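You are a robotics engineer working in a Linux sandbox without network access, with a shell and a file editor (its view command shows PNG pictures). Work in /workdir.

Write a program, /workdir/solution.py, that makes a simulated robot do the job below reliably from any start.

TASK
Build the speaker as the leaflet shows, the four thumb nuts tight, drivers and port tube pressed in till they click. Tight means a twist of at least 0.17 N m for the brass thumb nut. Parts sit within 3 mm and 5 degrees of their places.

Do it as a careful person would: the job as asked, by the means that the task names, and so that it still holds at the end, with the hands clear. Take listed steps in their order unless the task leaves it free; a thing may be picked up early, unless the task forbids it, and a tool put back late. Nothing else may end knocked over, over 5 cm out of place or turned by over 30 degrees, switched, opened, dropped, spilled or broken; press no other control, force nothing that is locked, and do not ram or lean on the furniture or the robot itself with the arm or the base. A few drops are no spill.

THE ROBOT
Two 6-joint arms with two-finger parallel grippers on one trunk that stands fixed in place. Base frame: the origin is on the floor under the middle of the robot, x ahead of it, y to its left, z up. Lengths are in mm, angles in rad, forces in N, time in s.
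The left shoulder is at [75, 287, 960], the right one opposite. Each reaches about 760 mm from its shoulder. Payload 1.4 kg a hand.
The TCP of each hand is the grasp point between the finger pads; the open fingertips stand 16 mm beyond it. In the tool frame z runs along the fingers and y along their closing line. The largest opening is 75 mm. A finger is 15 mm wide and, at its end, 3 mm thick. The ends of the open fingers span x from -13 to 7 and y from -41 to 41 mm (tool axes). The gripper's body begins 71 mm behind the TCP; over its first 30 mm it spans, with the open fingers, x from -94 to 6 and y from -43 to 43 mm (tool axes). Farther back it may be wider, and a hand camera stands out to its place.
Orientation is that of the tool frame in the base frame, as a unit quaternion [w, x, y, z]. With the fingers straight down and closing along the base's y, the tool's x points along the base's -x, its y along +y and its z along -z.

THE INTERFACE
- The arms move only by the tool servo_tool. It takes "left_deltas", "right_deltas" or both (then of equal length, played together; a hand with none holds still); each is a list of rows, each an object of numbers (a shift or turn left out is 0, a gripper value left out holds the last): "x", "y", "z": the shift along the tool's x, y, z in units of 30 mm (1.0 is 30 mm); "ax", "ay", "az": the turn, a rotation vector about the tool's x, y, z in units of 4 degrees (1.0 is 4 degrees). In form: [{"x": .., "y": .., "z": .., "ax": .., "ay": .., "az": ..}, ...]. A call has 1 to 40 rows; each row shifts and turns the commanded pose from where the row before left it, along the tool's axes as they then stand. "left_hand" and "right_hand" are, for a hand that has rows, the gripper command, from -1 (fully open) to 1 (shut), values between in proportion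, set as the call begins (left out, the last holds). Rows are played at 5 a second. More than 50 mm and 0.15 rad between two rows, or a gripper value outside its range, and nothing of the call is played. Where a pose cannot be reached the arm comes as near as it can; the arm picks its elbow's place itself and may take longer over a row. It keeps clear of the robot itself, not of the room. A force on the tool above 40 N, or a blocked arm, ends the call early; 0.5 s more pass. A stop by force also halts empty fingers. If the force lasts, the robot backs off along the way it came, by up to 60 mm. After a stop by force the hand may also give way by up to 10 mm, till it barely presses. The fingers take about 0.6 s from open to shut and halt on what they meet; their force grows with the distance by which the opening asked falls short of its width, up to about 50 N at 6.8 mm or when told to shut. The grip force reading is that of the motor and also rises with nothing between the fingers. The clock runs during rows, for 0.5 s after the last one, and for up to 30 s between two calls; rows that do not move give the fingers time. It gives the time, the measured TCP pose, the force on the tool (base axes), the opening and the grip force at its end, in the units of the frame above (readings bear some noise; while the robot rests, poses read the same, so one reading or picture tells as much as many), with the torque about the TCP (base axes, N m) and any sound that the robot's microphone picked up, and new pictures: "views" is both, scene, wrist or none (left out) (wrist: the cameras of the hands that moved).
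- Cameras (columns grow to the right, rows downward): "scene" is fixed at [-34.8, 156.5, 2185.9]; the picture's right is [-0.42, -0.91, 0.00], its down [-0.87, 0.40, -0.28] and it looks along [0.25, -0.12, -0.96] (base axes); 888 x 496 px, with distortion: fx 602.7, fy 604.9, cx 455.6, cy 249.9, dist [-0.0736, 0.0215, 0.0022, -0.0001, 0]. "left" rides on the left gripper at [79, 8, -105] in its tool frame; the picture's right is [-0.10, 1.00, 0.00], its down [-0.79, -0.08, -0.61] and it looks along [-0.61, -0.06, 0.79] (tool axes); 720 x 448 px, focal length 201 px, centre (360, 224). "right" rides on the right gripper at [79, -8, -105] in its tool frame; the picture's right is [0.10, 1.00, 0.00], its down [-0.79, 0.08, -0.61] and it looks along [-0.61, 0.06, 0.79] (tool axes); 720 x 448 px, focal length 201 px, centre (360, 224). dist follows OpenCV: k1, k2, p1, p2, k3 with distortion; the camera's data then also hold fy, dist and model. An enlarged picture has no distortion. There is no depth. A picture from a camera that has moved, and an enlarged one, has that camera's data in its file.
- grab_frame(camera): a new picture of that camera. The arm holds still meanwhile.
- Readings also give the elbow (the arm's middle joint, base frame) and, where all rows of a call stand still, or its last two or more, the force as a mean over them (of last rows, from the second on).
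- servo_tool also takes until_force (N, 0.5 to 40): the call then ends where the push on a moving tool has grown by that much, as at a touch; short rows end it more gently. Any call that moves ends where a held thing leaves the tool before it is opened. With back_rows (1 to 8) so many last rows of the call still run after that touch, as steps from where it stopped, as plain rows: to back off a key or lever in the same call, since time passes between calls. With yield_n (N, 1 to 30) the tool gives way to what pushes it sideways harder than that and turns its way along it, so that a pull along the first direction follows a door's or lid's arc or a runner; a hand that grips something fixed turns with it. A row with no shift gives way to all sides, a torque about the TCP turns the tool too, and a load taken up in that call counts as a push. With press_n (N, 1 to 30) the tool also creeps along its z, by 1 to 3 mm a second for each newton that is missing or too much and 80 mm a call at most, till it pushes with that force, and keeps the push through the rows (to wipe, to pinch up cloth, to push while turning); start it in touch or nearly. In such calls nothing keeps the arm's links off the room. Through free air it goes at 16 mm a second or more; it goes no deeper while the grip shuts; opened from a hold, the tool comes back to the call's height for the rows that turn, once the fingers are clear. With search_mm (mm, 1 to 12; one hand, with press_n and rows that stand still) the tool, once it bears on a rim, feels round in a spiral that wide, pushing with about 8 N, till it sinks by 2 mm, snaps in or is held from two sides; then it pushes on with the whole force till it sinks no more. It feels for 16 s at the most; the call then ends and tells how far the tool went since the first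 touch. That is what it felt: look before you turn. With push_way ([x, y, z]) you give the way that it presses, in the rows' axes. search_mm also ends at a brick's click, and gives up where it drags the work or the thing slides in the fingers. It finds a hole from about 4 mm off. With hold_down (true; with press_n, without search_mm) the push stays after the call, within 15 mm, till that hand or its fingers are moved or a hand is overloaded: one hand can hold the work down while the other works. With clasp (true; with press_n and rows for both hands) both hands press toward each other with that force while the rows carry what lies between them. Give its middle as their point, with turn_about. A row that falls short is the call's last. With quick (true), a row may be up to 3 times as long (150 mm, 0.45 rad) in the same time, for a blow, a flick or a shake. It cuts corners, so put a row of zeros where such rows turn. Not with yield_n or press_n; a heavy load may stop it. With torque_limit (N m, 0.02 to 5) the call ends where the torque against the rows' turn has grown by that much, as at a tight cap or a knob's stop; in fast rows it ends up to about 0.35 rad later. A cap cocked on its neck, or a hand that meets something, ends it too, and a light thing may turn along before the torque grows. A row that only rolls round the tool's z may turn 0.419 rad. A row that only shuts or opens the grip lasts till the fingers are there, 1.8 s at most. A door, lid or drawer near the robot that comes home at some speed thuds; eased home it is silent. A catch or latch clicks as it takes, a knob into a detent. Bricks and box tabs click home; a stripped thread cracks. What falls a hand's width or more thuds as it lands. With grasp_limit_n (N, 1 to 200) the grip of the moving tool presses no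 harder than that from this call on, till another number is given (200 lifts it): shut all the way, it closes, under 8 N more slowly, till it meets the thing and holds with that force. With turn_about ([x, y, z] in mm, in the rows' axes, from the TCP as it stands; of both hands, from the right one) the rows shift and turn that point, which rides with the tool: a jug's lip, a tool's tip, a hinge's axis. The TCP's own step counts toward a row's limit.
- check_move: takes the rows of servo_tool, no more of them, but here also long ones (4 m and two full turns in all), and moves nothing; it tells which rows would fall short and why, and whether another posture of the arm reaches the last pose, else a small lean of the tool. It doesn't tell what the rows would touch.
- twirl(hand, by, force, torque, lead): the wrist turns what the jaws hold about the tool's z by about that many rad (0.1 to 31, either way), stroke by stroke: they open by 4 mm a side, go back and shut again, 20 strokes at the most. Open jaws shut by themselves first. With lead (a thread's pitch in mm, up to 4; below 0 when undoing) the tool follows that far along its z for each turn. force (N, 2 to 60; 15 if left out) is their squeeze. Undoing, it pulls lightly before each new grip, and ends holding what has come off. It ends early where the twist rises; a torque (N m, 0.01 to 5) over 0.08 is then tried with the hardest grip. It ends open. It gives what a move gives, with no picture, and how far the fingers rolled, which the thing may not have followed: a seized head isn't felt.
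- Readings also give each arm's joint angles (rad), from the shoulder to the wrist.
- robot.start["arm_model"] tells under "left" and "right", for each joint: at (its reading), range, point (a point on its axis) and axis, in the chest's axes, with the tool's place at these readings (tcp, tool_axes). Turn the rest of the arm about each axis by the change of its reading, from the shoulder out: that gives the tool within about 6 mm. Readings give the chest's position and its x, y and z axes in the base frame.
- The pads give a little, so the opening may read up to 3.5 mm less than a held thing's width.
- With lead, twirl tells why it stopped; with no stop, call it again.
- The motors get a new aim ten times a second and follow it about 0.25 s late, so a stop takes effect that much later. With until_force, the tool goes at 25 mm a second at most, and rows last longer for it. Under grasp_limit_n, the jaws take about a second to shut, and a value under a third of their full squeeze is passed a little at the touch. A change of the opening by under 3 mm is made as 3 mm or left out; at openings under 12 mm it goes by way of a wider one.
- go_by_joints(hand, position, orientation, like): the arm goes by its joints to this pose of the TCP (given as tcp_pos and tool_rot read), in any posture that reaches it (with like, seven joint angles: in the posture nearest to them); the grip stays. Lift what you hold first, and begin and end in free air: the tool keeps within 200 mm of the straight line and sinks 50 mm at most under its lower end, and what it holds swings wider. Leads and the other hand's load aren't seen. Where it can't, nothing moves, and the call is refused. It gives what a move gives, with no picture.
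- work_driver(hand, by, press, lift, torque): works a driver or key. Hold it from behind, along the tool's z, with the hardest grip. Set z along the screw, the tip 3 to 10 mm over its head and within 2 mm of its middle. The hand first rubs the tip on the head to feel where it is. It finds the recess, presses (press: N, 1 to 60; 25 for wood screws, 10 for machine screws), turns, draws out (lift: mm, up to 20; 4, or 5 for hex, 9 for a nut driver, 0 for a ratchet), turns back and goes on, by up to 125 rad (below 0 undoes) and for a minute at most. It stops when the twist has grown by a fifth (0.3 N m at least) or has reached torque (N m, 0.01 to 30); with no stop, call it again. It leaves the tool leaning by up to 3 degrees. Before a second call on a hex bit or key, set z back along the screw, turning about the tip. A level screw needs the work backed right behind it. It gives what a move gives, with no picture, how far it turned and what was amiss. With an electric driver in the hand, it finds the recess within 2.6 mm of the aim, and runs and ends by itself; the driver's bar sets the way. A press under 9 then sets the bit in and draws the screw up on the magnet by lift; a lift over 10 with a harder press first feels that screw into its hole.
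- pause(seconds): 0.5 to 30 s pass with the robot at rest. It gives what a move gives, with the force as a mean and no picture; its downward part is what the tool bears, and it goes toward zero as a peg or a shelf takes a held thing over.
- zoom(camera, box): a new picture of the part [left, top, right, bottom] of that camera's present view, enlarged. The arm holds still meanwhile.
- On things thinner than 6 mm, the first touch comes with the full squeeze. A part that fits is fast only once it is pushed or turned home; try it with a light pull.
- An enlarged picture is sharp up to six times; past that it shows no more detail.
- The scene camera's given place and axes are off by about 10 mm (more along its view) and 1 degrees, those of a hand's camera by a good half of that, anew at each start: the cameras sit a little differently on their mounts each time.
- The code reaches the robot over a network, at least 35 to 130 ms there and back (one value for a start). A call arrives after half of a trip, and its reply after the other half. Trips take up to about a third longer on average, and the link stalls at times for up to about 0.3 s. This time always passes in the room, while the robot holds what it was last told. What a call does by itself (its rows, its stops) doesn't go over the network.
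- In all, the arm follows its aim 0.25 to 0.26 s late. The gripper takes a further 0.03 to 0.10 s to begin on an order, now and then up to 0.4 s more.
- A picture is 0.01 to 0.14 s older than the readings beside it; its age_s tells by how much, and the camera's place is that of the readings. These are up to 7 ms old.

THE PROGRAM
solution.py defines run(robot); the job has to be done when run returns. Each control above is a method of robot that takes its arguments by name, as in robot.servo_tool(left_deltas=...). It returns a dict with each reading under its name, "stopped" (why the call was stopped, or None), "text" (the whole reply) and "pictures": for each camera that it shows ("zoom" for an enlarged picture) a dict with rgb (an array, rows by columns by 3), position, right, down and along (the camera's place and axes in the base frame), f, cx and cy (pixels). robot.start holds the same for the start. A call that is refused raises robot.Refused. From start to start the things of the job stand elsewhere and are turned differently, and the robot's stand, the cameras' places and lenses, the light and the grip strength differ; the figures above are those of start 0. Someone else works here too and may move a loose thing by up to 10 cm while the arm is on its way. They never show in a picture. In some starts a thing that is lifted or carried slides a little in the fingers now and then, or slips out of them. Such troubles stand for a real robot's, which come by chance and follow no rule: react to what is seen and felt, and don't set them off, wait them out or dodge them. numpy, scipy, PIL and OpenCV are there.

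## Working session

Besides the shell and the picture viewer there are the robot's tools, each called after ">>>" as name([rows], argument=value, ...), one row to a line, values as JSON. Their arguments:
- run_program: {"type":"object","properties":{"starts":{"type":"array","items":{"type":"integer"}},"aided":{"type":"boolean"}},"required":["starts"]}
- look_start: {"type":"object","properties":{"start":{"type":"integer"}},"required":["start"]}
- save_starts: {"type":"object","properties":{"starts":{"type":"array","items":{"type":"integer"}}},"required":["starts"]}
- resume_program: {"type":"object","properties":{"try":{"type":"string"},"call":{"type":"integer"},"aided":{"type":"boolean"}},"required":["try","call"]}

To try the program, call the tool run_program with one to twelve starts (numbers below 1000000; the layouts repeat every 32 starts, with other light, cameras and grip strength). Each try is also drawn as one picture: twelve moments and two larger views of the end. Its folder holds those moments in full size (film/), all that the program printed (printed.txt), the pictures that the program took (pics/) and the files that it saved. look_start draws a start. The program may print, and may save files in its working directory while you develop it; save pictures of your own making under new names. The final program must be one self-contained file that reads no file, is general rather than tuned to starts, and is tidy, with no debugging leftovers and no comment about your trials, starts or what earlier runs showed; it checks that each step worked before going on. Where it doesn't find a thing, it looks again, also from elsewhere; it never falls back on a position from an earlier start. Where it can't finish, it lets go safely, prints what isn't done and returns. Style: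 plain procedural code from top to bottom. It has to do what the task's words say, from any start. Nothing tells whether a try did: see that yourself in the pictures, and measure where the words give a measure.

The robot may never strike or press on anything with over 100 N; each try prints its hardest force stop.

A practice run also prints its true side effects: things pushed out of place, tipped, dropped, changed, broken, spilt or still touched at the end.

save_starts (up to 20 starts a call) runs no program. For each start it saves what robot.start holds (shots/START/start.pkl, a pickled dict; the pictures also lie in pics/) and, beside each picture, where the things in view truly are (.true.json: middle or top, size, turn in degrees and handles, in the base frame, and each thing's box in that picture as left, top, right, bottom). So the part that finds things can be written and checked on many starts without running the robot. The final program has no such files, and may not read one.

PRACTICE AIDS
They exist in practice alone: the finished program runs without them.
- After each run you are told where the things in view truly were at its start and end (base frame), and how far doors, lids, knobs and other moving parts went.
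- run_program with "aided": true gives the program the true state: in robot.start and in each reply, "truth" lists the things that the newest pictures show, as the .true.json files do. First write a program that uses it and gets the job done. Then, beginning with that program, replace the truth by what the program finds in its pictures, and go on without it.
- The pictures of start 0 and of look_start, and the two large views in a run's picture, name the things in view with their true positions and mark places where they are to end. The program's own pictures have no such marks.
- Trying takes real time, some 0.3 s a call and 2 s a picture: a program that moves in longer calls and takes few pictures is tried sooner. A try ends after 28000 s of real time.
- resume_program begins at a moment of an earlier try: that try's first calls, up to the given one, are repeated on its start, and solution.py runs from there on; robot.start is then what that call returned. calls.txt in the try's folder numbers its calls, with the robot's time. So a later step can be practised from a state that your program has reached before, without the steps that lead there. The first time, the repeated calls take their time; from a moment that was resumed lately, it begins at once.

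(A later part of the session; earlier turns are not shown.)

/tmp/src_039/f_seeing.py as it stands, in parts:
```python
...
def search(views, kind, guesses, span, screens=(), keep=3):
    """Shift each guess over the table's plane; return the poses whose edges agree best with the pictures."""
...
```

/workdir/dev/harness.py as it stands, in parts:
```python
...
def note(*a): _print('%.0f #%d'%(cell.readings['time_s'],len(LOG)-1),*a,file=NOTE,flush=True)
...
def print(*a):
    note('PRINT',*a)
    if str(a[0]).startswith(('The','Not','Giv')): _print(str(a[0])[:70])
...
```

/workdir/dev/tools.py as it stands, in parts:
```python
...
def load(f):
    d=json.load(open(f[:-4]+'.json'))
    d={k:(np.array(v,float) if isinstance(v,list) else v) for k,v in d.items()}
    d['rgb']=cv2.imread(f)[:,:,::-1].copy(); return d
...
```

```bash
cd /workdir && cat src/j_build*; cat dev/harness.py; cat dev/pads.py
```

```text
# ---------------------------------------------------------------- the steps of the leaflet

ASIDES = np.mgrid[-5:5:41j, -5:5:41j].reshape(2, -1).T
ATTEMPTS = 24
STUD_TOUCH, NUT_SEAT, PITCH = 5.9, 27.0, 1.0
SNUG, TIGHT = 0.25, 0.42
PRESS_OPENINGS = {WOOFER: 47, TWEETER: 30, TUBE: 26}
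GIVE = np.array([0.7, 0.7, 0.7, 4.0, 4.0, 4.0])  # degrees per N m


def over(place, height):
    """The tool's pose that holds the part that high over its place in the cabinet."""
    return cell.cabinet.pose @ shift(z=height) @ place @ inv(cell.in_hand)


def off_place(hand, place):
    """How far the middle of the held part is from its place, along the cabinet's axes."""
    centre = cell.held.kind.middle
    return apply(inv(cell.cabinet.pose) @ tool(hand) @ cell.in_hand, centre) - apply(place, centre)


def line_up(hand, place, height, within):
    for more in np.arange(5) * 0.2:
        settle(hand, over(place, height))
        if np.hypot(*off_place(hand, place)[:2]) < within + more:
            break


def look_and_line_up(hand, step, place):
    if not check_hold(hand) or not fits_between(hand, over(place, step.rests), cell.span, -6):
        raise Trouble(f'the {step.kind.name} has slid in the hand')
    settle(hand, over(place, step.engages[0] + 4))
    check_speaker(hand)


def sink(hand, step, place):
    """Push a part that has engaged on down to where it rests. Tells whether it got there."""
    for extra in (0, 4, 8):
        push(hand, over(place, (step.rests or -3) - extra), pace=6)
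        if off_place(hand, place)[2] < step.rests + np.clip((step.engages[1] - step.rests) / 3, 2.4, 5):
            return True
        check_hold(hand)
    return False


def feel_stud(hand, step, place):
    """Touch a stud's top with the rim of the nut's hub. Gives the place, corrected along the line of sight by the height that was felt."""
    pose = inv(cell.cabinet.pose) @ tool(hand)
    aside = shift(*4.5 * unit(pose[:2, 1])) @ place
    line_up(hand, aside, step.engages[0] + 5, 1.5)
    push(hand, over(aside, step.engages[0] - 9), pace=2.5)
    error = off_place(hand, place)[2] - STUD_TOUCH
    push(hand, over(aside, step.engages[0] + 9), pace=12, rest=0)
    ray = place[:3, 3] - apply(pose, cell.mounts[hand][:3, 3])
    slope = unit(ray[:2]) * min(np.hypot(*ray[:2]) / -ray[2], 0.85)
    return shift(*-error * slope, error) @ place if abs(error) < 4.5 else place


def enter(hand, step, place):
    """Lower the held part gently where it is likeliest to go in, and so on, until it sinks to where it rests."""
    top, bottom = step.engages
    chance = (1 + (ASIDES ** 2).sum(1) / 8) ** -2.5
    for peck in range(24):
        aside = shift(*ASIDES[chance.argmax()])
        if peck % 4 == 0:
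            look_and_line_up(hand, step, aside @ place)
            goal = feel_stud(hand, step, place) if step.kind is NUT else place
        aim = aside @ goal
        if peck % 4 or step.kind is NUT or np.hypot(*off_place(hand, aim)[:2]) > step.within:
            line_up(hand, aim, top + 4, step.within)
        above = off_place(hand, goal)
        push(hand, over(aim, bottom - 6), pace=2.5)
        if step.wiggle and off_place(hand, goal)[2] > bottom - 2.5:
            push(hand, *(over(aim @ spin('z', side * step.wiggle), bottom - 6) for side in (1, -1, 0)), pace=2)
        below = off_place(hand, goal)
        if below[2] < bottom - 2.5 and sink(hand, step, goal):
            return
        if not holding(hand):
            break
        for tried in (above, below):
            chance *= 1 - 0.55 * np.exp(-((ASIDES - tried[:2]) ** 2).sum(1) / step.within ** 2)
        push(hand, over(aim, top + 8), pace=12, rest=0)
    raise Trouble(f'the {step.kind.name} does not go in')


def confirm(hand, thing, place, slack):
    """See that a part that was let go sits at its place."""
    thing.pose = cell.cabinet.pose @ place
    if thing.kind is not BAFFLE:
        check_speaker(hand)
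        thing.pose = cell.cabinet.pose @ place
    view = look(hand, thing)
    seated = refit([view], thing, 3, [3, 3, 0.3, 0.3, 0.3, 3])
    found = refit([view], thing, 9, [6, 6, 4, 8, 8, 8])
    found = seated if seated.share > 0.8 * found.share else found
    if found.share < 0.4:
        forget(thing)
        raise Trouble(f'the {thing.kind.name} is not seen at its place')
    if np.any(np.greater(gap(found.pose, thing.pose), (slack, 5))):
        thing.pose, thing.inspected = found.pose, True
        raise Trouble(f'the {thing.kind.name} is off its place')
    thing.place = place


def fit_in(hand, step, place):
    """Bring the held part to its place in the speaker."""
    thing = cell.held
    clear = max(step.engages[0], -apply(place, thing.kind.points)[:, 2].min()) + 20
    travel(hand, over(place, clear))
    check_speaker(hand, 8)
    enter(hand, step, place)
    let_go(hand, step.gape, 55 - min(place[2, 3], 0) / 2)
    confirm(hand, thing, place, step.slack)


def bring(step, place):
    """Move the best placed loose part one stage on toward a place. Tells whether it is there."""
    goal = cell.cabinet.pose @ shift(z=step.rests) @ place
    plans = []
    for thing in sorted(loose(step.kind), key=lambda thing: gap(thing.pose, goal)[0]):
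        if fallen(step.kind) and not thing.inspected and not inspect(thing):
            forget(thing)
            return False
        plans.append((plan_move(thing, goal[None], step.gape), thing))
        if plans[-1][0].merit > 0.1:
            break
    plan, thing = max(plans, key=lambda entry: entry[0].merit)
    if plan.ease < 0.03 or plan.merit <= 0:
        plan = plan_rough(thing) or plan
    if plan.merit <= 0:
        forget(thing)
        raise Trouble(f'no way was found to bring a {step.kind.name} to its place')
    place = place @ inv(goal) @ plan.goal
    if not take(thing, plan, step.force):
        return False
    if plan.final:
        fit_in(plan.hand, step, place)
    else:
        set_down(plan.hand, plan.goal)
    cell.bad_grasps.pop()
    return plan.final


def bring_cabinet():
    """Move the cabinet one stage on toward where the whole job is in reach. Tells whether it is there."""
    find_missing()
    plan = plan_cabinet()
    if plan is None or plan.merit <= 0:
        return True
    if take(cell.cabinet, plan):
        set_down(plan.hand, plan.goal)
        cell.bad_grasps.pop()
    return False


def come_to_nut(hand, nut, grasp):
    travel(hand, shift(z=25) @ nut.pose @ grasp, opening=NUT_OPENING)
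    check_speaker(hand, 8)
    if refit([look(hand, nut)], nut, 4, [3, 3, 2, 1, 1, 1]).share < 0.4:
        forget(nut)
        raise Trouble('a thumb nut is gone from its stud')
    settle(hand, nut.pose @ grasp)


def run_down(hand, nut, arc):
    """Turn a nut stroke by stroke until it bites. Its thread also gives a jolt as it catches, which does not count."""
    come_to_nut(hand, nut, arc[0])
    for _ in range(int(8 * 48 / len(arc))):
        tools, to_go = nut.pose @ arc, nut.place[2, 3] - NUT_SEAT
        bites = push(hand, tools[0], *tools[::2], pace=32, opening=0, rest=0, quick=True, torque_limit=SNUG if to_go < 4.5 else 2.5 * SNUG)
        reached = gap(tools, tool(hand))[1].argmin()
        nut.place = shift(z=-min(reached / 48 * PITCH, to_go)) @ nut.place
        nut.pose = cell.cabinet.pose @ nut.place
        if bites:
            break
        push(hand, tools[reached], *tools[reached:0:-3], tools[0], pace=48, opening=NUT_OPENING, rest=0, quick=True)
    grip(hand, NUT_OPENING)
    push(hand, shift(z=25) @ tool(hand), pace=12, rest=0)
    renew_aim(hand)


def tighten(nut):
    """Run a nut down, then turn it on in small steps, reading the twist at rest. Tells whether it is tight."""
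    hand, arc = plan_arc(nut)
    run_down(hand, nut, arc)
    come_to_nut(hand, nut, arc[0])
    grip(hand, 0)
    for grasp in arc[1:9]:
        push(hand, nut.pose @ grasp, pace=10, rest=2)
        nut.done = cell.readings[hand + '_wrist_torque'][2] > TIGHT
        if nut.done:
            break
    grip(hand, NUT_OPENING)
    push(hand, shift(z=30) @ tool(hand), pace=12)
    found = refit([look(hand, nut)], nut, 4, [3, 3, 3, 1, 1, 1])
    nut.done &= (inv(cell.cabinet.pose) @ found.pose)[2, 3] < NUT_SEAT + 2.5
    return nut.done


def bear_down(hand, goal):
    """Press the fingertips down at this pose, harder and harder until something clicks. Each joint is led by as much as it gives way.
    Tells where along the closing line the load lay."""
    heights = apply(links(joints_for(hand, goal) + np.vstack([np.eye(6), np.zeros(6)]))[-1], (0, 0, 16))[:, 2]
    levers = np.degrees(heights[6] - heights[:6]) / 1000
    settle(hand, shift(z=7) @ goal)
    for force in (3, *range(12, 46, 4)):
        servo(hand, aims_for(hand, [goal], GIVE * levers * force), 5.0)
        load, torque = cell.readings[hand + '_force'][2], cell.readings[hand + '_wrist_torque'] @ goal[:3, 0]
        if 'snap' in cell.sounds or load > 29 or gap(tool(hand), goal)[0] > 9:
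            break
    push(hand, goal, shift(z=35) @ goal, pace=12)
    return -1000 * torque / max(load, 15)


def press_home(thing):
    """Press on a part's flange with both fingertips. Where only one bore on it, move over and press again. Tells whether it clicked."""
    opening = PRESS_OPENINGS[thing.kind]
    grasps = product(ROUND, spin('y', 180 - np.array([0, 5, 10, 15, 20, 30])), shift(z=-16))
    tools = thing.pose @ grasps
    hand, choice = best_of(shift(z=4) @ tools, opening, luck(tools) / (1 + ((tilt_of(tools) - 10) / 8) ** 2), thing)
    if hand is None:
        raise Trouble(f'the {thing.kind.name} is out of reach')
    travel(hand, shift(z=22) @ tools[choice], opening)
    check_speaker(hand, 5)
    goal, cell.sounds = thing.pose @ grasps[choice], ''
    aside = bear_down(hand, goal)
    if 'snap' not in cell.sounds:
        cell.bad_grasps.append(goal)
        bear_down(hand, goal @ shift(y=aside / 6))
    thing.done = 'snap' in cell.sounds
    return thing.done


def part_at(step, place):
    return next((thing for thing in parts(step.kind) if thing.place is not None and np.abs(thing.place - place)[:2, 3].max() < 1), None)


def fill(step, place):
    """One attempt at getting a part to a place. Tells whether it is there."""
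    find_missing()
    if not loose(step.kind):
        raise Defeat(f'a {step.kind.name} was not found')
    return bring(step, place)


def finish(step, place):
    """One attempt at making the part at a place fast. Tells whether it is."""
    thing = part_at(step, place)
    if thing is None:
        fill(step, place)
        return False
    return tighten(thing) if step.kind is NUT else press_home(thing)


def persist(attempt, *arguments):
    """Repeat an attempt until it works; after trouble, get clear and look round first."""
    upset = False
    for _ in range(ATTEMPTS):
        try:
            if upset:
                get_clear()
                look_again()
                upset = False
            level_speaker()
            if attempt(*arguments):
                return
        except Trouble as trouble:
            print(f'{trouble}; trying again')
            upset = True
    raise Defeat(f'it did not work in {ATTEMPTS} attempts')


def build():
    persist(bring_cabinet)
    for step in STEPS.values():
        for place in step.places:
            persist(fill, step, place)
            if step.kind in PRESS_OPENINGS:
                persist(finish, step, place)
        if step.kind is NUT:
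            for place in sorted(step.places, key=lambda place: (cell.cabinet.pose @ place)[1, 3]):
                persist(finish, step, place)


def not_done():
    """The leaflet's steps that are still open."""
    return [step.kind.name for step in STEPS.values() for place in step.places
            if not (thing := part_at(step, place)) or step.kind.symmetry is ROUND and not thing.done]


def run(robot):
    start_up(robot)
    try:
        survey()
        build()
    except (Trouble, Defeat) as reason:
        print(f'Giving up: {reason}')
    for _ in range(3):
        try:
            get_clear()
            park(cell.active)
            break
        except Trouble as trouble:
            print(trouble)
    print('Not done: ' + ', '.join(not_done()) if not_done() else 'The speaker is built.')


# ======== dev harness (not in the final program)
import pickle, sys, time, traceback, io
np.set_printoptions(precision=2, suppress=True, linewidth=200)
LIMIT=3000; LOG=[]; NOTE=open('note.txt','w'); T0=time.time()
def note(*a): _print('%.0f #%d'%(cell.readings['time_s'],len(LOG)-1),*a,file=NOTE,flush=True)
_print=print
def print(*a):
    note('PRINT',*a)
    if str(a[0]).startswith(('The','Not','Giv')): _print(str(a[0])[:70])
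_call=call
def call(name, **kw):
    if time.time()-T0>LIMIT: raise RuntimeError('dev limit')
    r=_call(name,**kw)
    LOG.append(dict(name=name,kw=kw,r={k:v for k,v in r.items() if k!='pictures'},state={k:v for k,v in cell.readings.items() if k not in('pictures','truth','arm_model')},
        pics={c:{k:v for k,v in p.items() if k!='rgb'} for c,p in (r.get('pictures') or {}).items()},flaws={h:f.copy() for h,f in cell.flaws.items()},
        world=freeze() if name=='zoom' else None))
    if r.get('stopped'): note('STOP',name,r['stopped'])
    if 'leant' in str(r.get('text')): note('PRINT','LEANT')
    if r.get('heard'): note('HEARD',r['heard'])
    return r
def dev_start(robot):
    r=robot.start
    LOG.append(dict(name='start',kw=None,r={k:v for k,v in r.items() if k!='pictures'},state={k:v for k,v in r.items() if k!='pictures'},pics={c:{k:v for k,v in p.items() if k!='rgb'} for c,p in (r.get('pictures') or {}).items()}))
def dev_save(): pickle.dump(LOG,open('log.pkl','wb'))
def show(p): return '(%.1f %.1f %.1f y%.1f t%.1f)'%(*p[:3,3],heading(p),np.degrees(np.arccos(np.clip(abs(p[2,2]),-1,1))))
def diff(a,b):
    t=twist_between(a,b); return '[%.1f %.1f %.1f|%.1f %.1f %.1f]'%(*t[:3],*np.degrees(t[3:]))
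def dev_draw(view,things,tag):
    im=np.ascontiguousarray((np.exp(view.log)-12).clip(0,255).astype('uint8')[:,:,::-1])
    cv2.drawContours(im,cv2.findContours(view.free,cv2.RETR_LIST,cv2.CHAIN_APPROX_NONE)[0],-1,(160,60,0),1)
    for t,pose in things:
        for name,ed in visible_edges(view,t.kind,pose,screens(t)):
            for q in to_pixels(view,apply(pose,ed[:,:3])): cv2.circle(im,(int((q[0]-.5)*16),int((q[1]-.5)*16)),16,(0,255,0),-1,cv2.LINE_AA,4)
    cv2.putText(im,'%d %s'%(len(LOG)-1,tag),(5,20),0,0.6,(255,255,0),2); cv2.imwrite('ov_%03d.jpg'%(len(LOG)-1),im)
_refit,_snap=refit,snap
def snap(*a,**k):
    cell.view=_snap(*a,**k); return cell.view
def refit(views,thing,*a,**k):
    f=_refit(views,thing,*a,**k)
    if len(views)==1 and views[0] is getattr(cell,'view',None) and (views[0].f>250 or f.count<0.6*f.shown or gap(f.pose,thing.pose)[0]>3):
        note('  refit',thing.kind.name,'%.2f n%d'%(f.share,f.count),diff(thing.pose,f.pose)); dev_draw(views[0],[(thing,f.pose)],'%.2f'%f.share)
    return f
_off=off_place
def off_place(h,place):
    r=_off(h,place)
    if getattr(cell,'noted',None)==len(LOG): return r
    cell.noted=len(LOG); note('  off',diff(place,inv(cell.cabinet.pose)@tool(h)@cell.in_hand),'F',np.round(cell.readings[h+'_force']),'w',width(h)); return r
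def status(h,goal=None,tag=''):
    r=cell.readings; note(tag,'F',np.round(r[h+'_force'],1),'T',np.round(r[h+'_wrist_torque'],2),'w',r[h+'_width'],'g',r[h+'_grasp_force'],diff(goal,tool(h)) if goal is not None else '')
KINDS={k.name:k for k in list(globals().values()) if isinstance(k,Record) and hasattr(k,'solids')}
def freeze():
    d={k:v for k,v in vars(cell).items() if k not in ('robot','things','boards','cabinet','held','view','lenses','readings','last_seen','overview')}
    d['lenses']={h:{k:v for k,v in l.items() if k!='rgb'} for h,l in cell.lenses.items()}
    d['readings']={k:v for k,v in cell.readings.items() if k not in('pictures','truth','arm_model','text')}
    d['things']=[{**vars(t),'kind':t.kind.name} for t in cell.things]; d['heldi']=cell.things.index(cell.held) if cell.held else None
    return pickle.dumps(d)
def checkpoint(tag):
    open('cp_%03d.pkl'%(len(LOG)-1),'wb').write(freeze()); note('CHECKPOINT',tag,'real %d cpu %d'%(time.time()-T0,time.process_time()))
def restore(robot,d):
    cell.bad_grasps=[]; vars(cell).update(d); cell.scene_size=(888,496); cell.lost=cell.lost if isinstance(cell.lost,dict) else dict(cell.lost); cell.robot=robot; cell.things=[Record(**{'inspected':False,**t,'kind':KINDS[t['kind']]}) for t in d['things']]
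    cell.boards=[t for t in cell.things if t.kind is BOARD]; cell.cabinet=[t for t in cell.things if t.kind is CABINET][0]
    cell.wall=cell.boards[1].pose[1,3]+968; cell.lost={k:v if v.ndim==2 else shift(*v) for k,v in cell.lost.items()}
    cell.held=cell.things[d['heldi']] if d['heldi'] is not None else None
def _trace(name,before=None,after=None):
    fn=globals()[name]
    def g(*a,**k):
        if before: before(*a,**k)
        r=fn(*a,**k)
        if after: after(r,*a,**k)
        return r
    globals()[name]=g
def _things(*a):
    for t in cell.things[1:]: note('   ',t.kind.name,show(shift(*middle(t)-t.pose[:3,3])@t.pose),'' if t.place is None else 'placed')
_trace('survey',after=_things)
_trace('look_again',lambda *a:note('LOOK AGAIN'))
def _truth(kind):
    return ['%d %d %d y%d t%d'%(*t['centre'],t['yaw'],t['tilt']) for t in LOG[-1]['r'].get('truth') or [] if t['name'].endswith(kind.name)]
_trace('changed_places',after=lambda r,k:note('CHANGED',k.name,[show(shift(*apply(p,k.middle))) for p in r[:4]],'TRUE',_truth(k),'cab',_truth(CABINET),show(shift(*middle(cell.cabinet)))))
_trace('look_round',lambda h,a=0:note('LOOK ROUND',h,a))
_trace('feel_stud',after=lambda r,h,s,p:note('FELT',diff(p,r)))
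_trace('servo',after=lambda r,h,a,*b,**k:sys._getframe(2).f_code.co_name=='bear_down' and note('  press 0','F%.0f'%cell.readings[h+'_force'][2],'Tx %.2f'%(cell.readings[h+'_wrist_torque']@tool(h)[:3,0])))
_trace('get_clear',lambda:status(cell.active,tag='GET CLEAR'))
_trace('bring_cabinet',lambda:checkpoint('cabinet'))
_trace('fill',lambda s,p:checkpoint('fill '+s.kind.name))
_trace('tighten',lambda n:checkpoint('tighten'),lambda r,n:note('tight',r))
_trace('press_home',lambda n:checkpoint('press '+n.kind.name),lambda r,n:note('pressed',r))
_trace('take',lambda t,p,*a:note('TAKE',t.kind.name,show(t.pose),p.hand,'span',p.span,show(t.pose@p.relabel@p.grasp),'merit %.2f'%p.merit,'final' if p.final else 'stop',show(p.goal)),
       lambda r,t,p,*a:status(p.hand,tag='  taken') if r else note('REPLAN'))
_trace('push',lambda *a,**k:k.get('pace')==2.5 and note('PECK'))
_trace('inspect',lambda t:note('INSPECT',t.kind.name,show(shift(*middle(t)))),lambda r,t:note('  inspected',r,show(shift(*middle(t)-t.pose[:3,3])@t.pose),'up %.2f'%t.pose[2,2],'TRUE',_truth(t.kind)))
_trace('forget',lambda t:note('FORGET',t.kind.name,show(t.pose)))
_trace('set_down',lambda h,p:note('SET DOWN',show(p)))
_trace('let_go',lambda h,*a:status(h,tag='  let go'))
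_survey=survey
def dev_resume(robot):
    import base64; restore(robot,pickle.loads(base64.b64decode(RESUME))); LOG.extend([LOG[0]]*RESUME_AT)
def judge(robot):
    truth=call('zoom',camera='scene',box=[0,0,888,496]).get('truth')
    if not truth: return
    cab=[t for t in truth if t['name']=='speaker cabinet'][0]
    origin=shift(*cab['centre'])@spin('z',cab['yaw'])@shift(*-CABINET.middle); out=[]
    for kind,step in STEPS.items():
        found=[t for t in truth if t['name'].endswith(kind.name)]
        for place in step.places:
            at=apply(place,kind.middle)-(0,0,5.5*(kind is NUT))
            offs=[(apply(inv(origin),np.array(t['centre']))-at,t) for t in found]
            d,t=min(offs,key=lambda o:np.linalg.norm(o[0])) if offs else (np.ones(3)*99,None)
            turn=(t['yaw']-cab['yaw']-heading(place)+90)%180-90 if t and kind.symmetry is not ROUND else 0
            tilt=min(t['tilt'],180-t['tilt']) if t else 0
            if np.linalg.norm(d)>2.2 or abs(d[2]-0.4)>0.9 or abs(turn)>2.5 or tilt>1: out.append('%s %s y%d t%d'%(kind.name,np.round(d,1),turn,tilt))
    note('JUDGE',out); _print('JUDGE',out)
_run=run
def run(robot):
    dev_start(robot)
    if 'RESUME' in globals(): globals().update(start_up=dev_resume,survey=lambda:None)
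    try: _run(robot); judge(robot)
    except Exception: _print(traceback.format_exc()[-300:]); note(traceback.format_exc())
    finally: dev_save(); _print('t %d real %d from %s'%(cell.readings['time_s'],time.time()-T0,time.strftime('%H:%M',time.gmtime(T0))))
import glob,re,sys
for d in sorted(glob.glob(f'/workdir/runs/{sys.argv[1]}*')):
    L=open(d+'/note.txt').read().split('\n'); out=d[-3:]; kind=None
    for i,l in enumerate(L):
        if ' TAKE ' in l: kind=l.split('TAKE ')[1].split(' (')[0]; final=' final ' in l
        if 'let go' in l and kind=='damping pad' and final:
            off=[x for x in L[i-3:i] if ' off ' in x][-1]
            rf=[x for x in L[i:i+5] if 'refit damping' in x][:1]
            out+='   let go '+re.search(r'\[(.*?)\|',off).group(1)+' seen '+' '.join(re.search(r'(0\.\d+) n\d+ \[(.*?)\|',x).group(2) for x in rf)
    print(out)
```

```bash
cd /workdir && cat > dev/pads.py <<'EOF'
import glob,re,sys,pickle,numpy as np
rows=[]
for run in sys.argv[1:]:
  for d in sorted(glob.glob(f'/workdir/runs/{run}*')):
    L=open(d+'/note.txt').read().split('\n'); out=d[-12:]; kind=None
    LOG=pickle.load(open(d+'/log.pkl','rb'))
    # truth: all
    tr=[e['r'].get('truth') for e in LOG if e['r'].get('truth')]
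    acc={0:[],1:[]}
    for T in tr[-60:]:
        cab=[t for t in T if t['name']=='speaker cabinet']
        if not cab: continue
        cab=cab[0]; a=np.radians(cab['yaw']); R=np.array([[np.cos(a),np.sin(a)],[-np.sin(a),np.cos(a)]])
        for t in T:
            if t['name'].endswith('damping pad'):
                p=R@(np.array(t['centre'][:2])-cab['centre'][:2])-(8,0)
                k=int(p[0]>-20); acc[k].append(np.r_[p-([-94,50][k],0),(t['yaw']-cab['yaw']+90)%180-90])
    for i,l in enumerate(L):
        if ' TAKE ' in l: kind=l.split('TAKE ')[1].split(' (')[0]; final=' final ' in l; span=l.split('span ')[1].split()[0]
        if 'let go' in l and kind=='damping pad' and final:
            off=[x for x in L[i-6:i] if ' off ' in x]
            rf=[x for x in L[i:i+5] if 'refit damping' in x][:2]
            out+='\n      s'+span+' let go '+(re.search(r'\[(.*?)\|',off[-1]).group(1) if off else '?')+' seen '+' ; '.join(re.search(r'(0\.\d+) n\d+ \[(.*?)\]',x).group(0) for x in rf)
    print(out); print('   TRUE',[np.round(acc[k][-1],1).tolist() if acc[k] else None for k in (0,1)])
EOF
python3 dev/pads.py 039; python3 - <<'EOF'
import pickle
L=pickle.load(open('/workdir/runs/039_start107/log.pkl','rb'))
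print([t for t in L[-1]['r']['truth'] if 'pad' in t['name'] or 'cabinet' in t['name']])
EOF
```

```text
039_start106
      s54 let go -0.6 -0.0 3.0 seen 0.71 n89 [1.6 -0.5 0.1|0.1 0.0 -0.3] ; 0.72 n91 [1.5 0.3 0.7|2.8 0.7 -0.4]
      s30 let go 0.4 -0.4 3.5 seen 0.67 n92 [0.6 -0.7 -0.0|-0.0 0.0 -0.2] ; 0.67 n92 [0.7 -0.6 -0.2|0.0 0.0 -0.1]
   TRUE [[0.6, 0.7, 0.0], [0.9, 0.8, 0.0]]
039_start107
      s54 let go -1.4 -0.5 2.4 seen 0.74 n113 [-1.8 1.0 0.0|0.1 0.0 -0.2] ; 0.72 n126 [-1.3 -0.8 -3.6|0.1 -1.1 0.3]
      s30 let go ? seen 0.65 n83 [1.2 0.5 1.6|2.5 -4.0 0.9]
      s54 let go -0.1 -0.2 3.8 seen 0.68 n87 [-2.2 -0.4 0.1|0.0 0.0 -0.1] ; 0.72 n91 [-2.4 0.1 0.5|2.2 0.6 -0.5]
      s54 let go -1.9 -1.8 3.9 seen 0.70 n103 [-3.5 0.7 0.0|0.1 -0.1 0.0] ; 0.76 n111 [-3.6 1.2 0.0|2.4 -0.2 0.0]
      s30 let go -0.8 -0.6 3.6 seen 0.71 n80 [-0.6 0.7 0.0|0.1 0.0 1.2] ; 0.78 n92 [-1.2 1.3 0.7|2.2 1.3 0.9]
      s30 let go 0.2 0.1 5.1 seen 0.66 n90 [-1.4 1.3 -0.1|0.0 0.0 0.1] ; 0.65 n89 [-0.5 1.1 -1.2|0.0 1.3 0.0]
   TRUE [[-1.0, -0.5, 0.0], [-2.0, -2.0, 0.0]]
039_start108
      s54 let go -0.5 -0.1 4.7 seen 0.69 n102 [-0.7 -1.3 0.0|0.0 0.0 -0.2] ; 0.77 n114 [-1.0 -0.7 0.6|1.9 0.6 0.1]
      s30 let go 1.0 -0.1 4.9 seen 0.67 n119 [-2.8 -1.6 0.0|-0.0 -0.1 -0.9] ; 0.70 n123 [-1.5 -0.7 3.7|-1.7 1.8 -0.7]
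      s30 let go 0.3 0.1 3.9 seen 0.69 n100 [0.6 0.9 0.0|0.0 -0.0 -0.2] ; 0.70 n101 [0.5 1.1 -0.0|0.3 1.1 -0.1]
   TRUE [[0.8, -1.6, 0.0], [-0.6, 1.5, 0.0]]
039_start109
      s54 let go 0.2 -0.5 3.2 seen 0.73 n102 [0.5 -1.2 0.0|0.1 -0.0 0.8] ; 0.78 n107 [0.5 -0.5 0.5|2.3 -0.1 0.8]
      s30 let go 0.7 0.4 4.1 seen 0.64 n73 [0.7 -0.4 -0.0|0.0 -0.0 0.2] ; 0.64 n72 [0.8 -0.5 -0.3|-0.1 -0.6 0.2]
   TRUE [[1.0, -0.5, 1.0], [0.0, 1.0, 0.0]]
039_start110
      s30 let go 0.2 -1.1 4.1 seen 0.63 n74 [0.4 0.5 -0.0|0.0 -0.0 -0.0] ; 0.64 n79 [1.0 0.1 -0.7|0.6 0.7 -0.1]
      s30 let go -0.2 -0.6 3.2 seen 0.63 n87 [-1.2 2.4 -0.1|0.0 0.0 0.3] ; 0.69 n95 [-0.3 1.9 -1.5|0.3 -0.2 0.5]
      s30 let go 0.3 -0.2 4.4 seen 0.63 n81 [-0.5 0.2 -0.1|0.0 -0.0 -0.5] ; 0.66 n86 [0.6 -0.4 -1.5|0.7 1.0 -0.5]
   TRUE [[-1.5, -0.1, 0.0], [-0.5, -0.5, -1.0]]
039_start111
      s30 let go 0.0 -0.0 3.8 seen 0.55 n72 [1.1 -1.1 -0.0|0.0 -0.0 -0.0] ; 0.60 n80 [2.2 -2.6 -2.0|0.2 -0.3 -0.1]
      s30 let go -0.3 -1.1 3.1 seen 0.67 n94 [-0.9 0.6 -0.0|0.0 -0.0 0.1] ; 0.68 n95 [-0.8 0.6 -0.1|0.5 0.0 0.1]
   TRUE [[-0.3, 0.0, 0.0], [-0.0, -1.4, 0.0]]
039_start112
      s54 let go 0.4 0.6 4.1 seen 0.73 n89 [0.5 1.1 0.1|0.0 0.0 0.1] ; 0.77 n94 [0.5 1.8 0.5|2.9 0.3 -0.2]
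      s30 let go 0.6 1.6 4.9 seen 0.63 n93 [1.0 0.3 -0.0|0.0 0.0 -0.6] ; 0.66 n99 [1.1 0.9 -0.2|2.6 1.3 -0.5]
   TRUE [[-1.0, 0.5, 0.0], [-0.0, 2.0, 0.0]]
039_start113
      s30 let go -0.5 -0.5 5.0 seen 0.60 n77 [-0.3 1.3 0.0|0.0 0.0 -0.1] ; 0.65 n78 [-0.6 1.4 0.4|-0.1 0.3 -0.1]
      s30 let go -0.1 -0.2 5.7 seen 0.65 n93 [0.8 1.5 0.0|0.0 -0.0 -0.2] ; 0.66 n98 [0.5 1.6 0.5|0.2 1.9 -0.3]
   TRUE [[-1.7, -0.3, 0.0], [-1.7, 1.3, 0.0]]
039_start114
      s30 let go -0.1 0.3 3.9 seen 0.65 n79 [1.1 -0.2 -0.0|0.0 0.0 0.2] ; 0.67 n88 [0.4 -0.1 1.2|1.0 3.7 0.8]
      s30 let go 1.2 0.6 3.9 seen 0.70 n124 [1.9 -1.3 0.1|-0.1 0.1 0.1] ; 0.67 n118 [-0.2 -1.4 4.9|-2.3 -1.2 -0.2]
      s30 let go -0.8 -0.6 3.5 seen 0.69 n99 [0.5 1.1 0.0|0.0 -0.0 -0.0] ; 0.67 n97 [0.6 1.2 -0.1|0.7 -3.6 0.2]
   TRUE [[-0.0, 0.5, 0.0], [-1.0, -1.0, 0.0]]
039_start115
      s30 let go 0.1 0.2 3.4 seen 0.66 n75 [1.0 0.5 0.0|0.0 -0.0 0.1] ; 0.68 n75 [1.0 0.6 -0.3|0.8 -3.0 0.5]
      s30 let go -0.1 -1.2 3.4 seen 0.63 n83 [-0.7 0.6 -0.0|0.0 0.0 -0.6] ; 0.67 n89 [-0.5 0.6 -0.3|0.2 1.0 -0.7]
   TRUE [[-0.1, 1.0, 0.0], [0.0, 0.0, 0.0]]
039_start116
      s30 let go ? seen 0.69 n124 [-0.1 0.6 -1.9|-0.2 0.3 0.0]
      s30 let go -0.1 -1.1 3.8 seen 0.61 n78 [-1.2 0.0 0.0|0.0 0.0 -0.8] ; 0.65 n86 [-0.7 -0.1 -0.3|-0.1 3.3 -1.1]
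      s30 let go -0.7 -1.1 2.8 seen 0.66 n91 [-2.5 0.2 -0.0|0.0 -0.0 -0.4] ; 0.67 n93 [-2.4 0.2 -0.2|0.2 0.8 -0.5]
      s30 let go -0.1 0.2 3.7 seen 0.69 n109 [0.4 -0.4 0.0|-0.0 0.0 0.0] ; 0.71 n113 [0.2 -0.4 0.7|0.0 -3.5 0.0]
   TRUE [[0.0, -2.0, -1.0], [0.0, -0.0, 0.0]]
[{'name': 'speaker cabinet', 'centre': [413.0, 35.0, 794.0], 'size': [296.0, 110.0, 109.0], 'yaw': -89.0, 'tilt': 0, 'foot_top_z': [740.0, 849.0]}, {'name': 'damping pad', 'centre': [412.0, -21.0, 775.0], 'size': [30.0, 54.0, 40.0], 'yaw': -89.0, 'tilt': 0, 'foot_top_z': [755.0, 795.0]}, {'name': 'damping pad', 'centre': [411.0, 122.0, 775.0], 'size': [30.0, 54.0, 40.0], 'yaw': 91.0, 'tilt': 0, 'foot_top_z': [755.0, 795.0]}]
```

```bash
cd /workdir && cat dev/rp.py; cat src/g_survey.py | sed -n 1,215p
```

```text
import pickle,glob,cv2,numpy as np
import lib
from lib import *
np.set_printoptions(precision=2, suppress=True, linewidth=220)
KINDS={k.name:k for k in list(vars(lib).values()) if isinstance(k,Record) and hasattr(k,'solids')}
_L={}
def log(run):
    if run not in _L:
        d=f'/workdir/runs/{run}'; L=pickle.load(open(d+'/log.pkl','rb'))
        files=sorted((f for f in glob.glob(d+'/pics/*.png') if not f.split('/')[-1].startswith('000')),key=lambda f:int(f.split('/')[-1].split('_')[0]))
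        E=[(i,e) for i,e in enumerate(L) if e['name']!='start' and e['pics']]
        files=(files[:-1] if run.startswith('038') else files)[-len(E):] if E else []
        for (i,e),f in zip(E,files): e['file']=f; e['i']=i
        _L[run]=L,[e for i,e in E]
    return _L[run]
def picture(e):
    p=dict(list(e['pics'].values())[0]); p['rgb']=cv2.imread(e['file'])[:,:,::-1].copy(); return p
def thaw(d):
    cell.lost={}; cell.bad_grasps=[]; d=pickle.loads(d); vars(cell).update(d); cell.lost=dict(cell.lost); cell.things=[Record(**{'inspected':False,**t,'kind':KINDS[t['kind']]}) for t in d['things']]
    cell.boards=[t for t in cell.things if t.kind is BOARD]; cell.cabinet=([t for t in cell.things if t.kind is CABINET]+[None])[0]
    if 'wall' not in d and cell.boards: cell.wall=cell.boards[1].pose[1,3]+968
    cell.lost={k:v if v.ndim==2 else shift(*v) for k,v in cell.lost.items()}
    cell.held=cell.things[d['heldi']] if d['heldi'] is not None else None
def restore(run,i): thaw(open(f'/workdir/runs/{run}/cp_%03d.pkl'%i,'rb').read())
def make_view(h,p,w):
    real=lib.call; lib.call=lambda *a,**k:{'pictures':{'zoom':p}}
    v=take_view(h,(0,0,1,1)); lib.call=real
    if h!='scene': v.hand,v.opening,v.told=h,w,v.pose; locate_view(v)
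    return v
def replay(run,i,world=True):
    """the view of call i, with the world as it was then"""
    e=log(run)[0][i]; h=e['kw']['camera']
    if world: thaw(e['world'])
    if h=='scene': return make_view(h,picture(e),0)
    v=make_view(h,picture(e),e['state'][h+'_width']); v.tool=v.pose@inv(true_mount(h,cell.flaws[h]))
    if world and cell.held: cell.held.pose=v.tool@cell.in_hand
    return v
def draw(view,things,im=None,col=(0,255,0),rad=14,hide=False):
    if im is None:
        im=np.ascontiguousarray((np.exp(view.log)-12).clip(0,255).astype('uint8')[:,:,::-1])
        cv2.drawContours(im,cv2.findContours(view.free,cv2.RETR_LIST,cv2.CHAIN_APPROX_NONE)[0],-1,(160,60,0),1)
    for t in things:
        if t.kind.edges is None: continue
        for name,ed in visible_edges(view,t.kind,t.pose,screens(t) if hide else []):
            for q in to_pixels(view,apply(t.pose,ed[:,:3])): cv2.circle(im,(int((q[0]-.5)*16),int((q[1]-.5)*16)),rad,col,-1,cv2.LINE_AA,4)
    return im
def sheet(ims,cols=2,scale=1,name='a.png'):
    ims=[cv2.resize(i,None,fx=scale,fy=scale,interpolation=cv2.INTER_AREA) for i in ims]
    while len(ims)%cols: ims.append(ims[0]*0)
    cv2.imwrite(name,np.vstack([np.hstack(ims[i:i+cols]) for i in range(0,len(ims),cols)]))
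def show(p): return '(%.1f %.1f %.1f y%.1f t%.1f)'%(*p[:3,3],heading(p),np.degrees(np.arccos(np.clip(abs(p[2,2]),-1,1))))
def diff(a,b):
    t=twist_between(a,b); return '[%.1f %.1f %.1f|%.1f %.1f %.1f]'%(*t[:3],*np.degrees(t[3:]))
def views(run,*calls,cols=2,scale=1):
    ims=[]
    for i in calls:
        v=replay(run,i); im=draw(v,[t for t in cell.things if t.kind is not BOARD],hide=True); cv2.putText(im,str(i),(5,20),0,0.6,(255,255,0),2); ims.append(im)
    sheet(ims,cols,scale)
def calls(run,a,b):
    L=log(run)[0]
    for i in range(a,b+1):
        e=L[i]; s=e['state']
        if e['name']!='servo_tool': print(i,e['name']); continue
        h='left' if 'left_deltas' in e['kw'] else 'right'; cell.readings=s; cell.flaws=e['flaws']
        print(i,'%.1f'%s['time_s'],h[0],len(e['kw'][h+'_deltas']),show(tool(h)),'w',s[h+'_width'],'F',*np.round(s[h+'_force']),'T',*s[h+'_wrist_torque'],'STOP' if e['r']['stopped'] else '')
# ---------------------------------------------------------------- finding things

# Viewpoints of the right hand (x, y, z, yaw, tilt); the left hand's are their mirror images.
VIEWPOINTS = [(300, -230, 1005, 0, 8), (330, -60, 990, -20, 5), (440, -130, 975, 85, 12), (490, -200, 945, 0, 15),
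              (430, -260, 965, -75, 8), (400, -350, 965, 25, 15)]
FINGERTIPS = np.array([6.0, 0.0, 16.0])


def snap(hand, box=(0, 0, *PICTURE)):
    view = take_view(hand, box)
    view.hand, view.opening, view.told = hand, width(hand), view.pose
    locate_view(view)
    return view


def overview():
    """A picture from the fixed camera, with the hands out of the way."""
    park(cell.active)
    return take_view('scene', (0, 0, *cell.scene_size))


def new_thing(kind, pose):
    """A thing gets a place, which is its pose in the cabinet's frame, once it is part of the speaker."""
    thing = Record(kind=kind, pose=pose, place=None, inspected=False, done=False)
    cell.things.append(thing)
    return thing


def screens(*left_out):
    """The things that may hide another."""
    return [thing for thing in cell.things if thing not in left_out and thing.kind not in (BOARD, CHEST)]


def find_fingertips(view):
    """Where the middle between the fingertips lies in the camera's frame."""
    view = Record(**{**vars(view), 'pose': cell.mounts[view.hand], 'free': np.ones_like(view.free)})
    tips = define('fingertips', [block(-9, 0, -9, 9, 90, 99)], lambda eye, up: [('dark', fingertip_edges(view.opening))])
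    guesses = search([view], tips, [shift(*view.pose[:3, 2] * depth) for depth in range(-24, 25, 4)], 14)
    best = max((fit([view], tips, guess, guess, [9, 9, 9, 0.05, 0.05, 0.6]) for guess in guesses), key=lambda found: found.count)
    return apply(inv(view.pose) @ best.pose, FINGERTIPS), best.share


def weigh(info):
    """The matrix that turns a sighting's pose error into standard deviations."""
    floor = np.diag(np.r_[0.5, 0.5, 0.5, 0.0015, 0.0015, 0.0015] ** 2)
    values, vectors = np.linalg.eigh(info @ np.linalg.inv(np.eye(6) + floor @ info))
    return np.sqrt(np.maximum(values, 0))[:, None] * vectors.T


def sighting(view, thing, found):
    return SimpleNamespace(view=view, thing=thing, seen=inv(view.pose) @ found.pose, axes=view.pose[:3, :3], weights=weigh(found.info))


def calibrate(sightings, views):
    """Find the arms' flaws, and the landmarks' places on the table, that explain all sightings."""
    marks = [thing for thing in cell.things if any(s.thing is thing for s in sightings)]
    which = np.array([[thing is s.thing for thing in marks].index(True) for s in sightings])
    hands = np.array([s.view.hand for s in sightings])
    told, seen, weights = (np.array(values) for values in zip(*[(s.view.told, s.seen, s.weights) for s in sightings]))
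    places = np.array([thing.pose for thing in marks])

    def unpack(x):
        flaws = dict(zip(HANDS, FLAWS_USUAL + FLAWS_SPREAD * x[:42].reshape(2, 21)))
        dx, dy, turn = x[42:].reshape(-1, 3).T
        return flaws, shift(dx, dy) @ places @ spin('z', turn)

    def misses(x):
        flaws, poses = unpack(x)
        cameras, tips = told.copy(), []
        for hand in set(hands):
            cameras[hands == hand] = true_camera(hand, flaws[hand], told[hands == hand])
            tips.append((apply(inv(true_mount(hand, flaws[hand])), FINGERTIPS) - cell.fingertips[hand]) / 0.2)
        errors = (weights @ twist_between(poses[which], cameras @ seen)[..., None])[..., 0]
        errors /= (1 + (errors ** 2).sum(1, keepdims=True) / 20) ** 0.35
        return np.r_[errors.ravel(), np.ravel(tips), x[:42]]

    start = np.r_[((np.array([cell.flaws[hand] for hand in HANDS]) - FLAWS_USUAL) / FLAWS_SPREAD).ravel(), np.zeros(3 * len(marks))]
    cell.flaws, poses = unpack(least_squares(misses, start, max_nfev=25, ftol=1e-4).x)
    for thing, pose in zip(marks, poses):
        thing.pose = pose
    for view in views:
        locate_view(view)


def sight(view, thing, span, tilt):
    """A sighting of a landmark that may be off by that many mm and degrees, or None."""
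    others = screens(thing)
    guesses = search([view], thing.kind, thing.pose @ spin('z', np.array([-1, 0, 1]) * tilt), span, others, 2)
    reaches = (span / 3, span / 5, 8, 5, 3, 2) if span > 24 else (5, 3, 2)
    fits = [fit([view], thing.kind, guess, guess, [span] * 3 + [tilt] * 3, others, reaches) for guess in guesses]
    best = max(fits, key=lambda found: found.count)
    return sighting(view, thing, best) if best.count > 50 and best.share > 0.4 else None


def table_grid(z, step=4):
    return np.stack(np.broadcast_arrays(*np.mgrid[170:800:step, -680:680:step], z), -1).astype(float)


def guess_board(view):
    """Where the board on the camera's own side lies, going by the front part of its green surface."""
    grid = table_grid(BOARD_TOP)
    pixels = to_pixels(view, grid)
    usable = in_sight(view, pixels) & (grid[..., 1] * FEET[view.hand][1, 3] > 0)
    green = lookup(shade(view, 'green'), pixels)[..., 0]
    patch = np.float32(usable & (green > np.percentile(green[usable], 95) - 0.17))
    cover = cv2.blur(patch, (67, 20), borderType=cv2.BORDER_CONSTANT)
    score = cover - np.pad(cover, ((20, 0), (0, 0)))[:-20]
    return shift(*grid[np.unravel_index(score.argmax(), score.shape)] + (114, 0, 0))


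def support(points, others=()):
    """The height of the surface under these points: the table, a board, or the floor of one of the other things."""
    height = np.full(np.shape(points)[:-1], TABLE)
    for thing in (*cell.boards, *others):
        if thing.kind.floor:
            over = (np.abs(apply(inv(thing.pose), points)[..., :2]) < thing.kind.floor[:2]).all(-1)
            height = np.where(over, np.maximum(height, thing.pose[2, 3] + thing.kind.floor[2]), height)
    return height


def fallen(kind):
    """Whether a part of this kind has been missed, so that it may lie anywhere and anyhow."""
    return kind.name in cell.lost


def last_seen(kind):
    return cell.lost.get(kind.name, cell.boards[kind.symmetry is ROUND].pose)


def plan_view(views, grid, colour):
    """The shade that most views show at these places."""
    plans = []
    for view in views:
        pixels = to_pixels(view, grid)
        steep = unit(view.pose[:3, 3] - grid)[..., 2] > 110 / view.f
        plan = np.ma.masked_array(lookup(shade(view, colour), pixels)[..., 0], ~(in_sight(view, pixels) & on_table(grid) & steep))
        plans.append(plan - np.ma.median(plan))
    return np.float32(np.ma.median(np.ma.stack(plans), 0).filled(0))


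def on_table(points):
    right = cell.boards[1].pose[:3, 3]
    return ((points[..., :2] > (cell.table_front + 10, right[1] - 250)) & (points[..., :2] < (right[0] + 280, cell.wall - 110))).all(-1)


def patches(plan, grid, kind, free, least):
    """The free places at which a plan view shows a patch of this kind's size, the clearest first."""
    half = int(kind.size / 4) + 6
    headings = np.arange(0, 180, 7.5) if kind.size > 100 else np.zeros(1)
    scores = []
    for turn in headings:
        outer = apply(spin('z', turn) @ kind.rests[0], kind.points) if kind.size > 100 else ring(0.5 * kind.size + 3, 0)
        inner = cv2.fillConvexPoly(np.zeros((2 * half + 1,) * 2, 'float32'), cv2.convexHull(np.int32(outer[:, 1::-1] / 4 + half + 0.5)), 1)
        around = cv2.dilate(inner, np.ones((11, 11))) - cv2.dilate(inner, np.ones((3, 3)))
        scores.append(cv2.filter2D(plan, -1, inner / inner.sum() - around / around.sum(), borderType=cv2.BORDER_CONSTANT))
    score, turn = np.max(scores, 0) * free, headings[np.argmax(scores, 0)]
    peaks = (score == ndimage.maximum_filter(score, half)) & (score > least)
    order = np.argsort(-score[peaks])[:12]
    return list(shift(*grid[peaks][order].T) @ spin('z', turn[peaks][order]))


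def ground(kind):
    """A grid on the surfaces on which a thing of this kind may lie, and which of its places are free."""
    grid = table_grid(support(table_grid(0), screens() if fallen(kind) else ()))
    heights = height_map(standing(), 0 if fallen(kind) else 4)[tuple((grid[..., :2] - MAP_CORNER).astype(int).transpose(2, 0, 1))]
    return grid, on_table(grid) & (heights < grid[..., 2] + 13)


def contrast(views, grid):
    """How much these places differ from their surroundings, in any way."""
    plans = [plan_view(views, grid, colour) * weight for colour, weight in (('green', 2), ('wood', 1), ('light', 1))]
    return np.minimum(sum(np.abs(plan - ndimage.median_filter(plan, 31)) for plan in plans), 1)


def likely_places(views, kind, near, radius):
    """Places that show this kind's colour; after a fall, also places that stand out in any way."""
    grid, free = ground(kind)
    free &= np.linalg.norm(grid[..., :2] - near[:2], axis=-1) < radius
    top = grid + UP * (apply(kind.rests[0], kind.points)[:, 2].max() - 4)
    places = patches(np.maximum(plan_view(views, top, kind.colour), -0.25), top, kind, free, 0)
    return places + (patches(contrast(views, grid + 16 * UP), grid + 16 * UP, kind, free, 0) if fallen(kind) else [])


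def changed_places(kind):
    """Poses for a thing of this kind at the places where something has appeared since the last overview."""
    view, before = overview(), cell.overview.smooth
    offsets = [board.pose - refit([view], board, 60, [60, 60, 1, 0.1, 0.1, 2]).pose for board in cell.boards]
    view.pose[:3, 3] += np.mean(offsets, 0)[:3, 3]
    change = cv2.GaussianBlur(view.smooth - before * np.median(view.smooth / before, (0, 1)), (0, 0), 1)
    change = np.abs(change).max(-1) / (view.smooth + before + 100).mean(-1)
    grid, free = ground(kind)
    plan = np.minimum(12 * lookup(change, to_pixels(view, grid + 16 * UP)), contrast([view], grid + 16 * UP))
    return [place @ kind.rests[0] for place in patches(plan, grid, kind, free, 0.12)]


def best_views(views, point, count):
    usable = [view for view in views if in_sight(view, to_pixels(view, point + block(-12, 12, -12, 12, 0, 0))).all()
              and unhidden(point[None], view.pose[:3, 3], screens())[0]]
    return sorted(usable, key=lambda view: np.linalg.norm((view.pose[:3, 3] - point) * (1.5, 1.5, 1)) / view.f)[:count]


def evidence(found):
    """The edge points that were found, less those that were not."""
    return 2 * found.count - found.shown


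def recognise(views, kind, place, span, others):
    """The best fit of a kind of thing, resting in any of its ways near a place."""
    floor = shift(z=support(place[:3, 3], others if fallen(kind) else ()) - place[2, 3]) @ place
    guesses = search(views, kind, floor @ kind.rests, span, others, 4) + search(views, kind, floor @ kind.rests[:1], span, others, 1)
    guesses += search(views, kind, floor @ kind.spills, span, others, 8) if fallen(kind) else []
    fits = [fit(views, kind, guess, guess, [15, 15, 5, 8, 8, 15], others) for guess in guesses]
    return max(fits, key=evidence if fallen(kind) else lambda found: found.share + 0.04 * (found.pose[2, 2] > 0.98))
```

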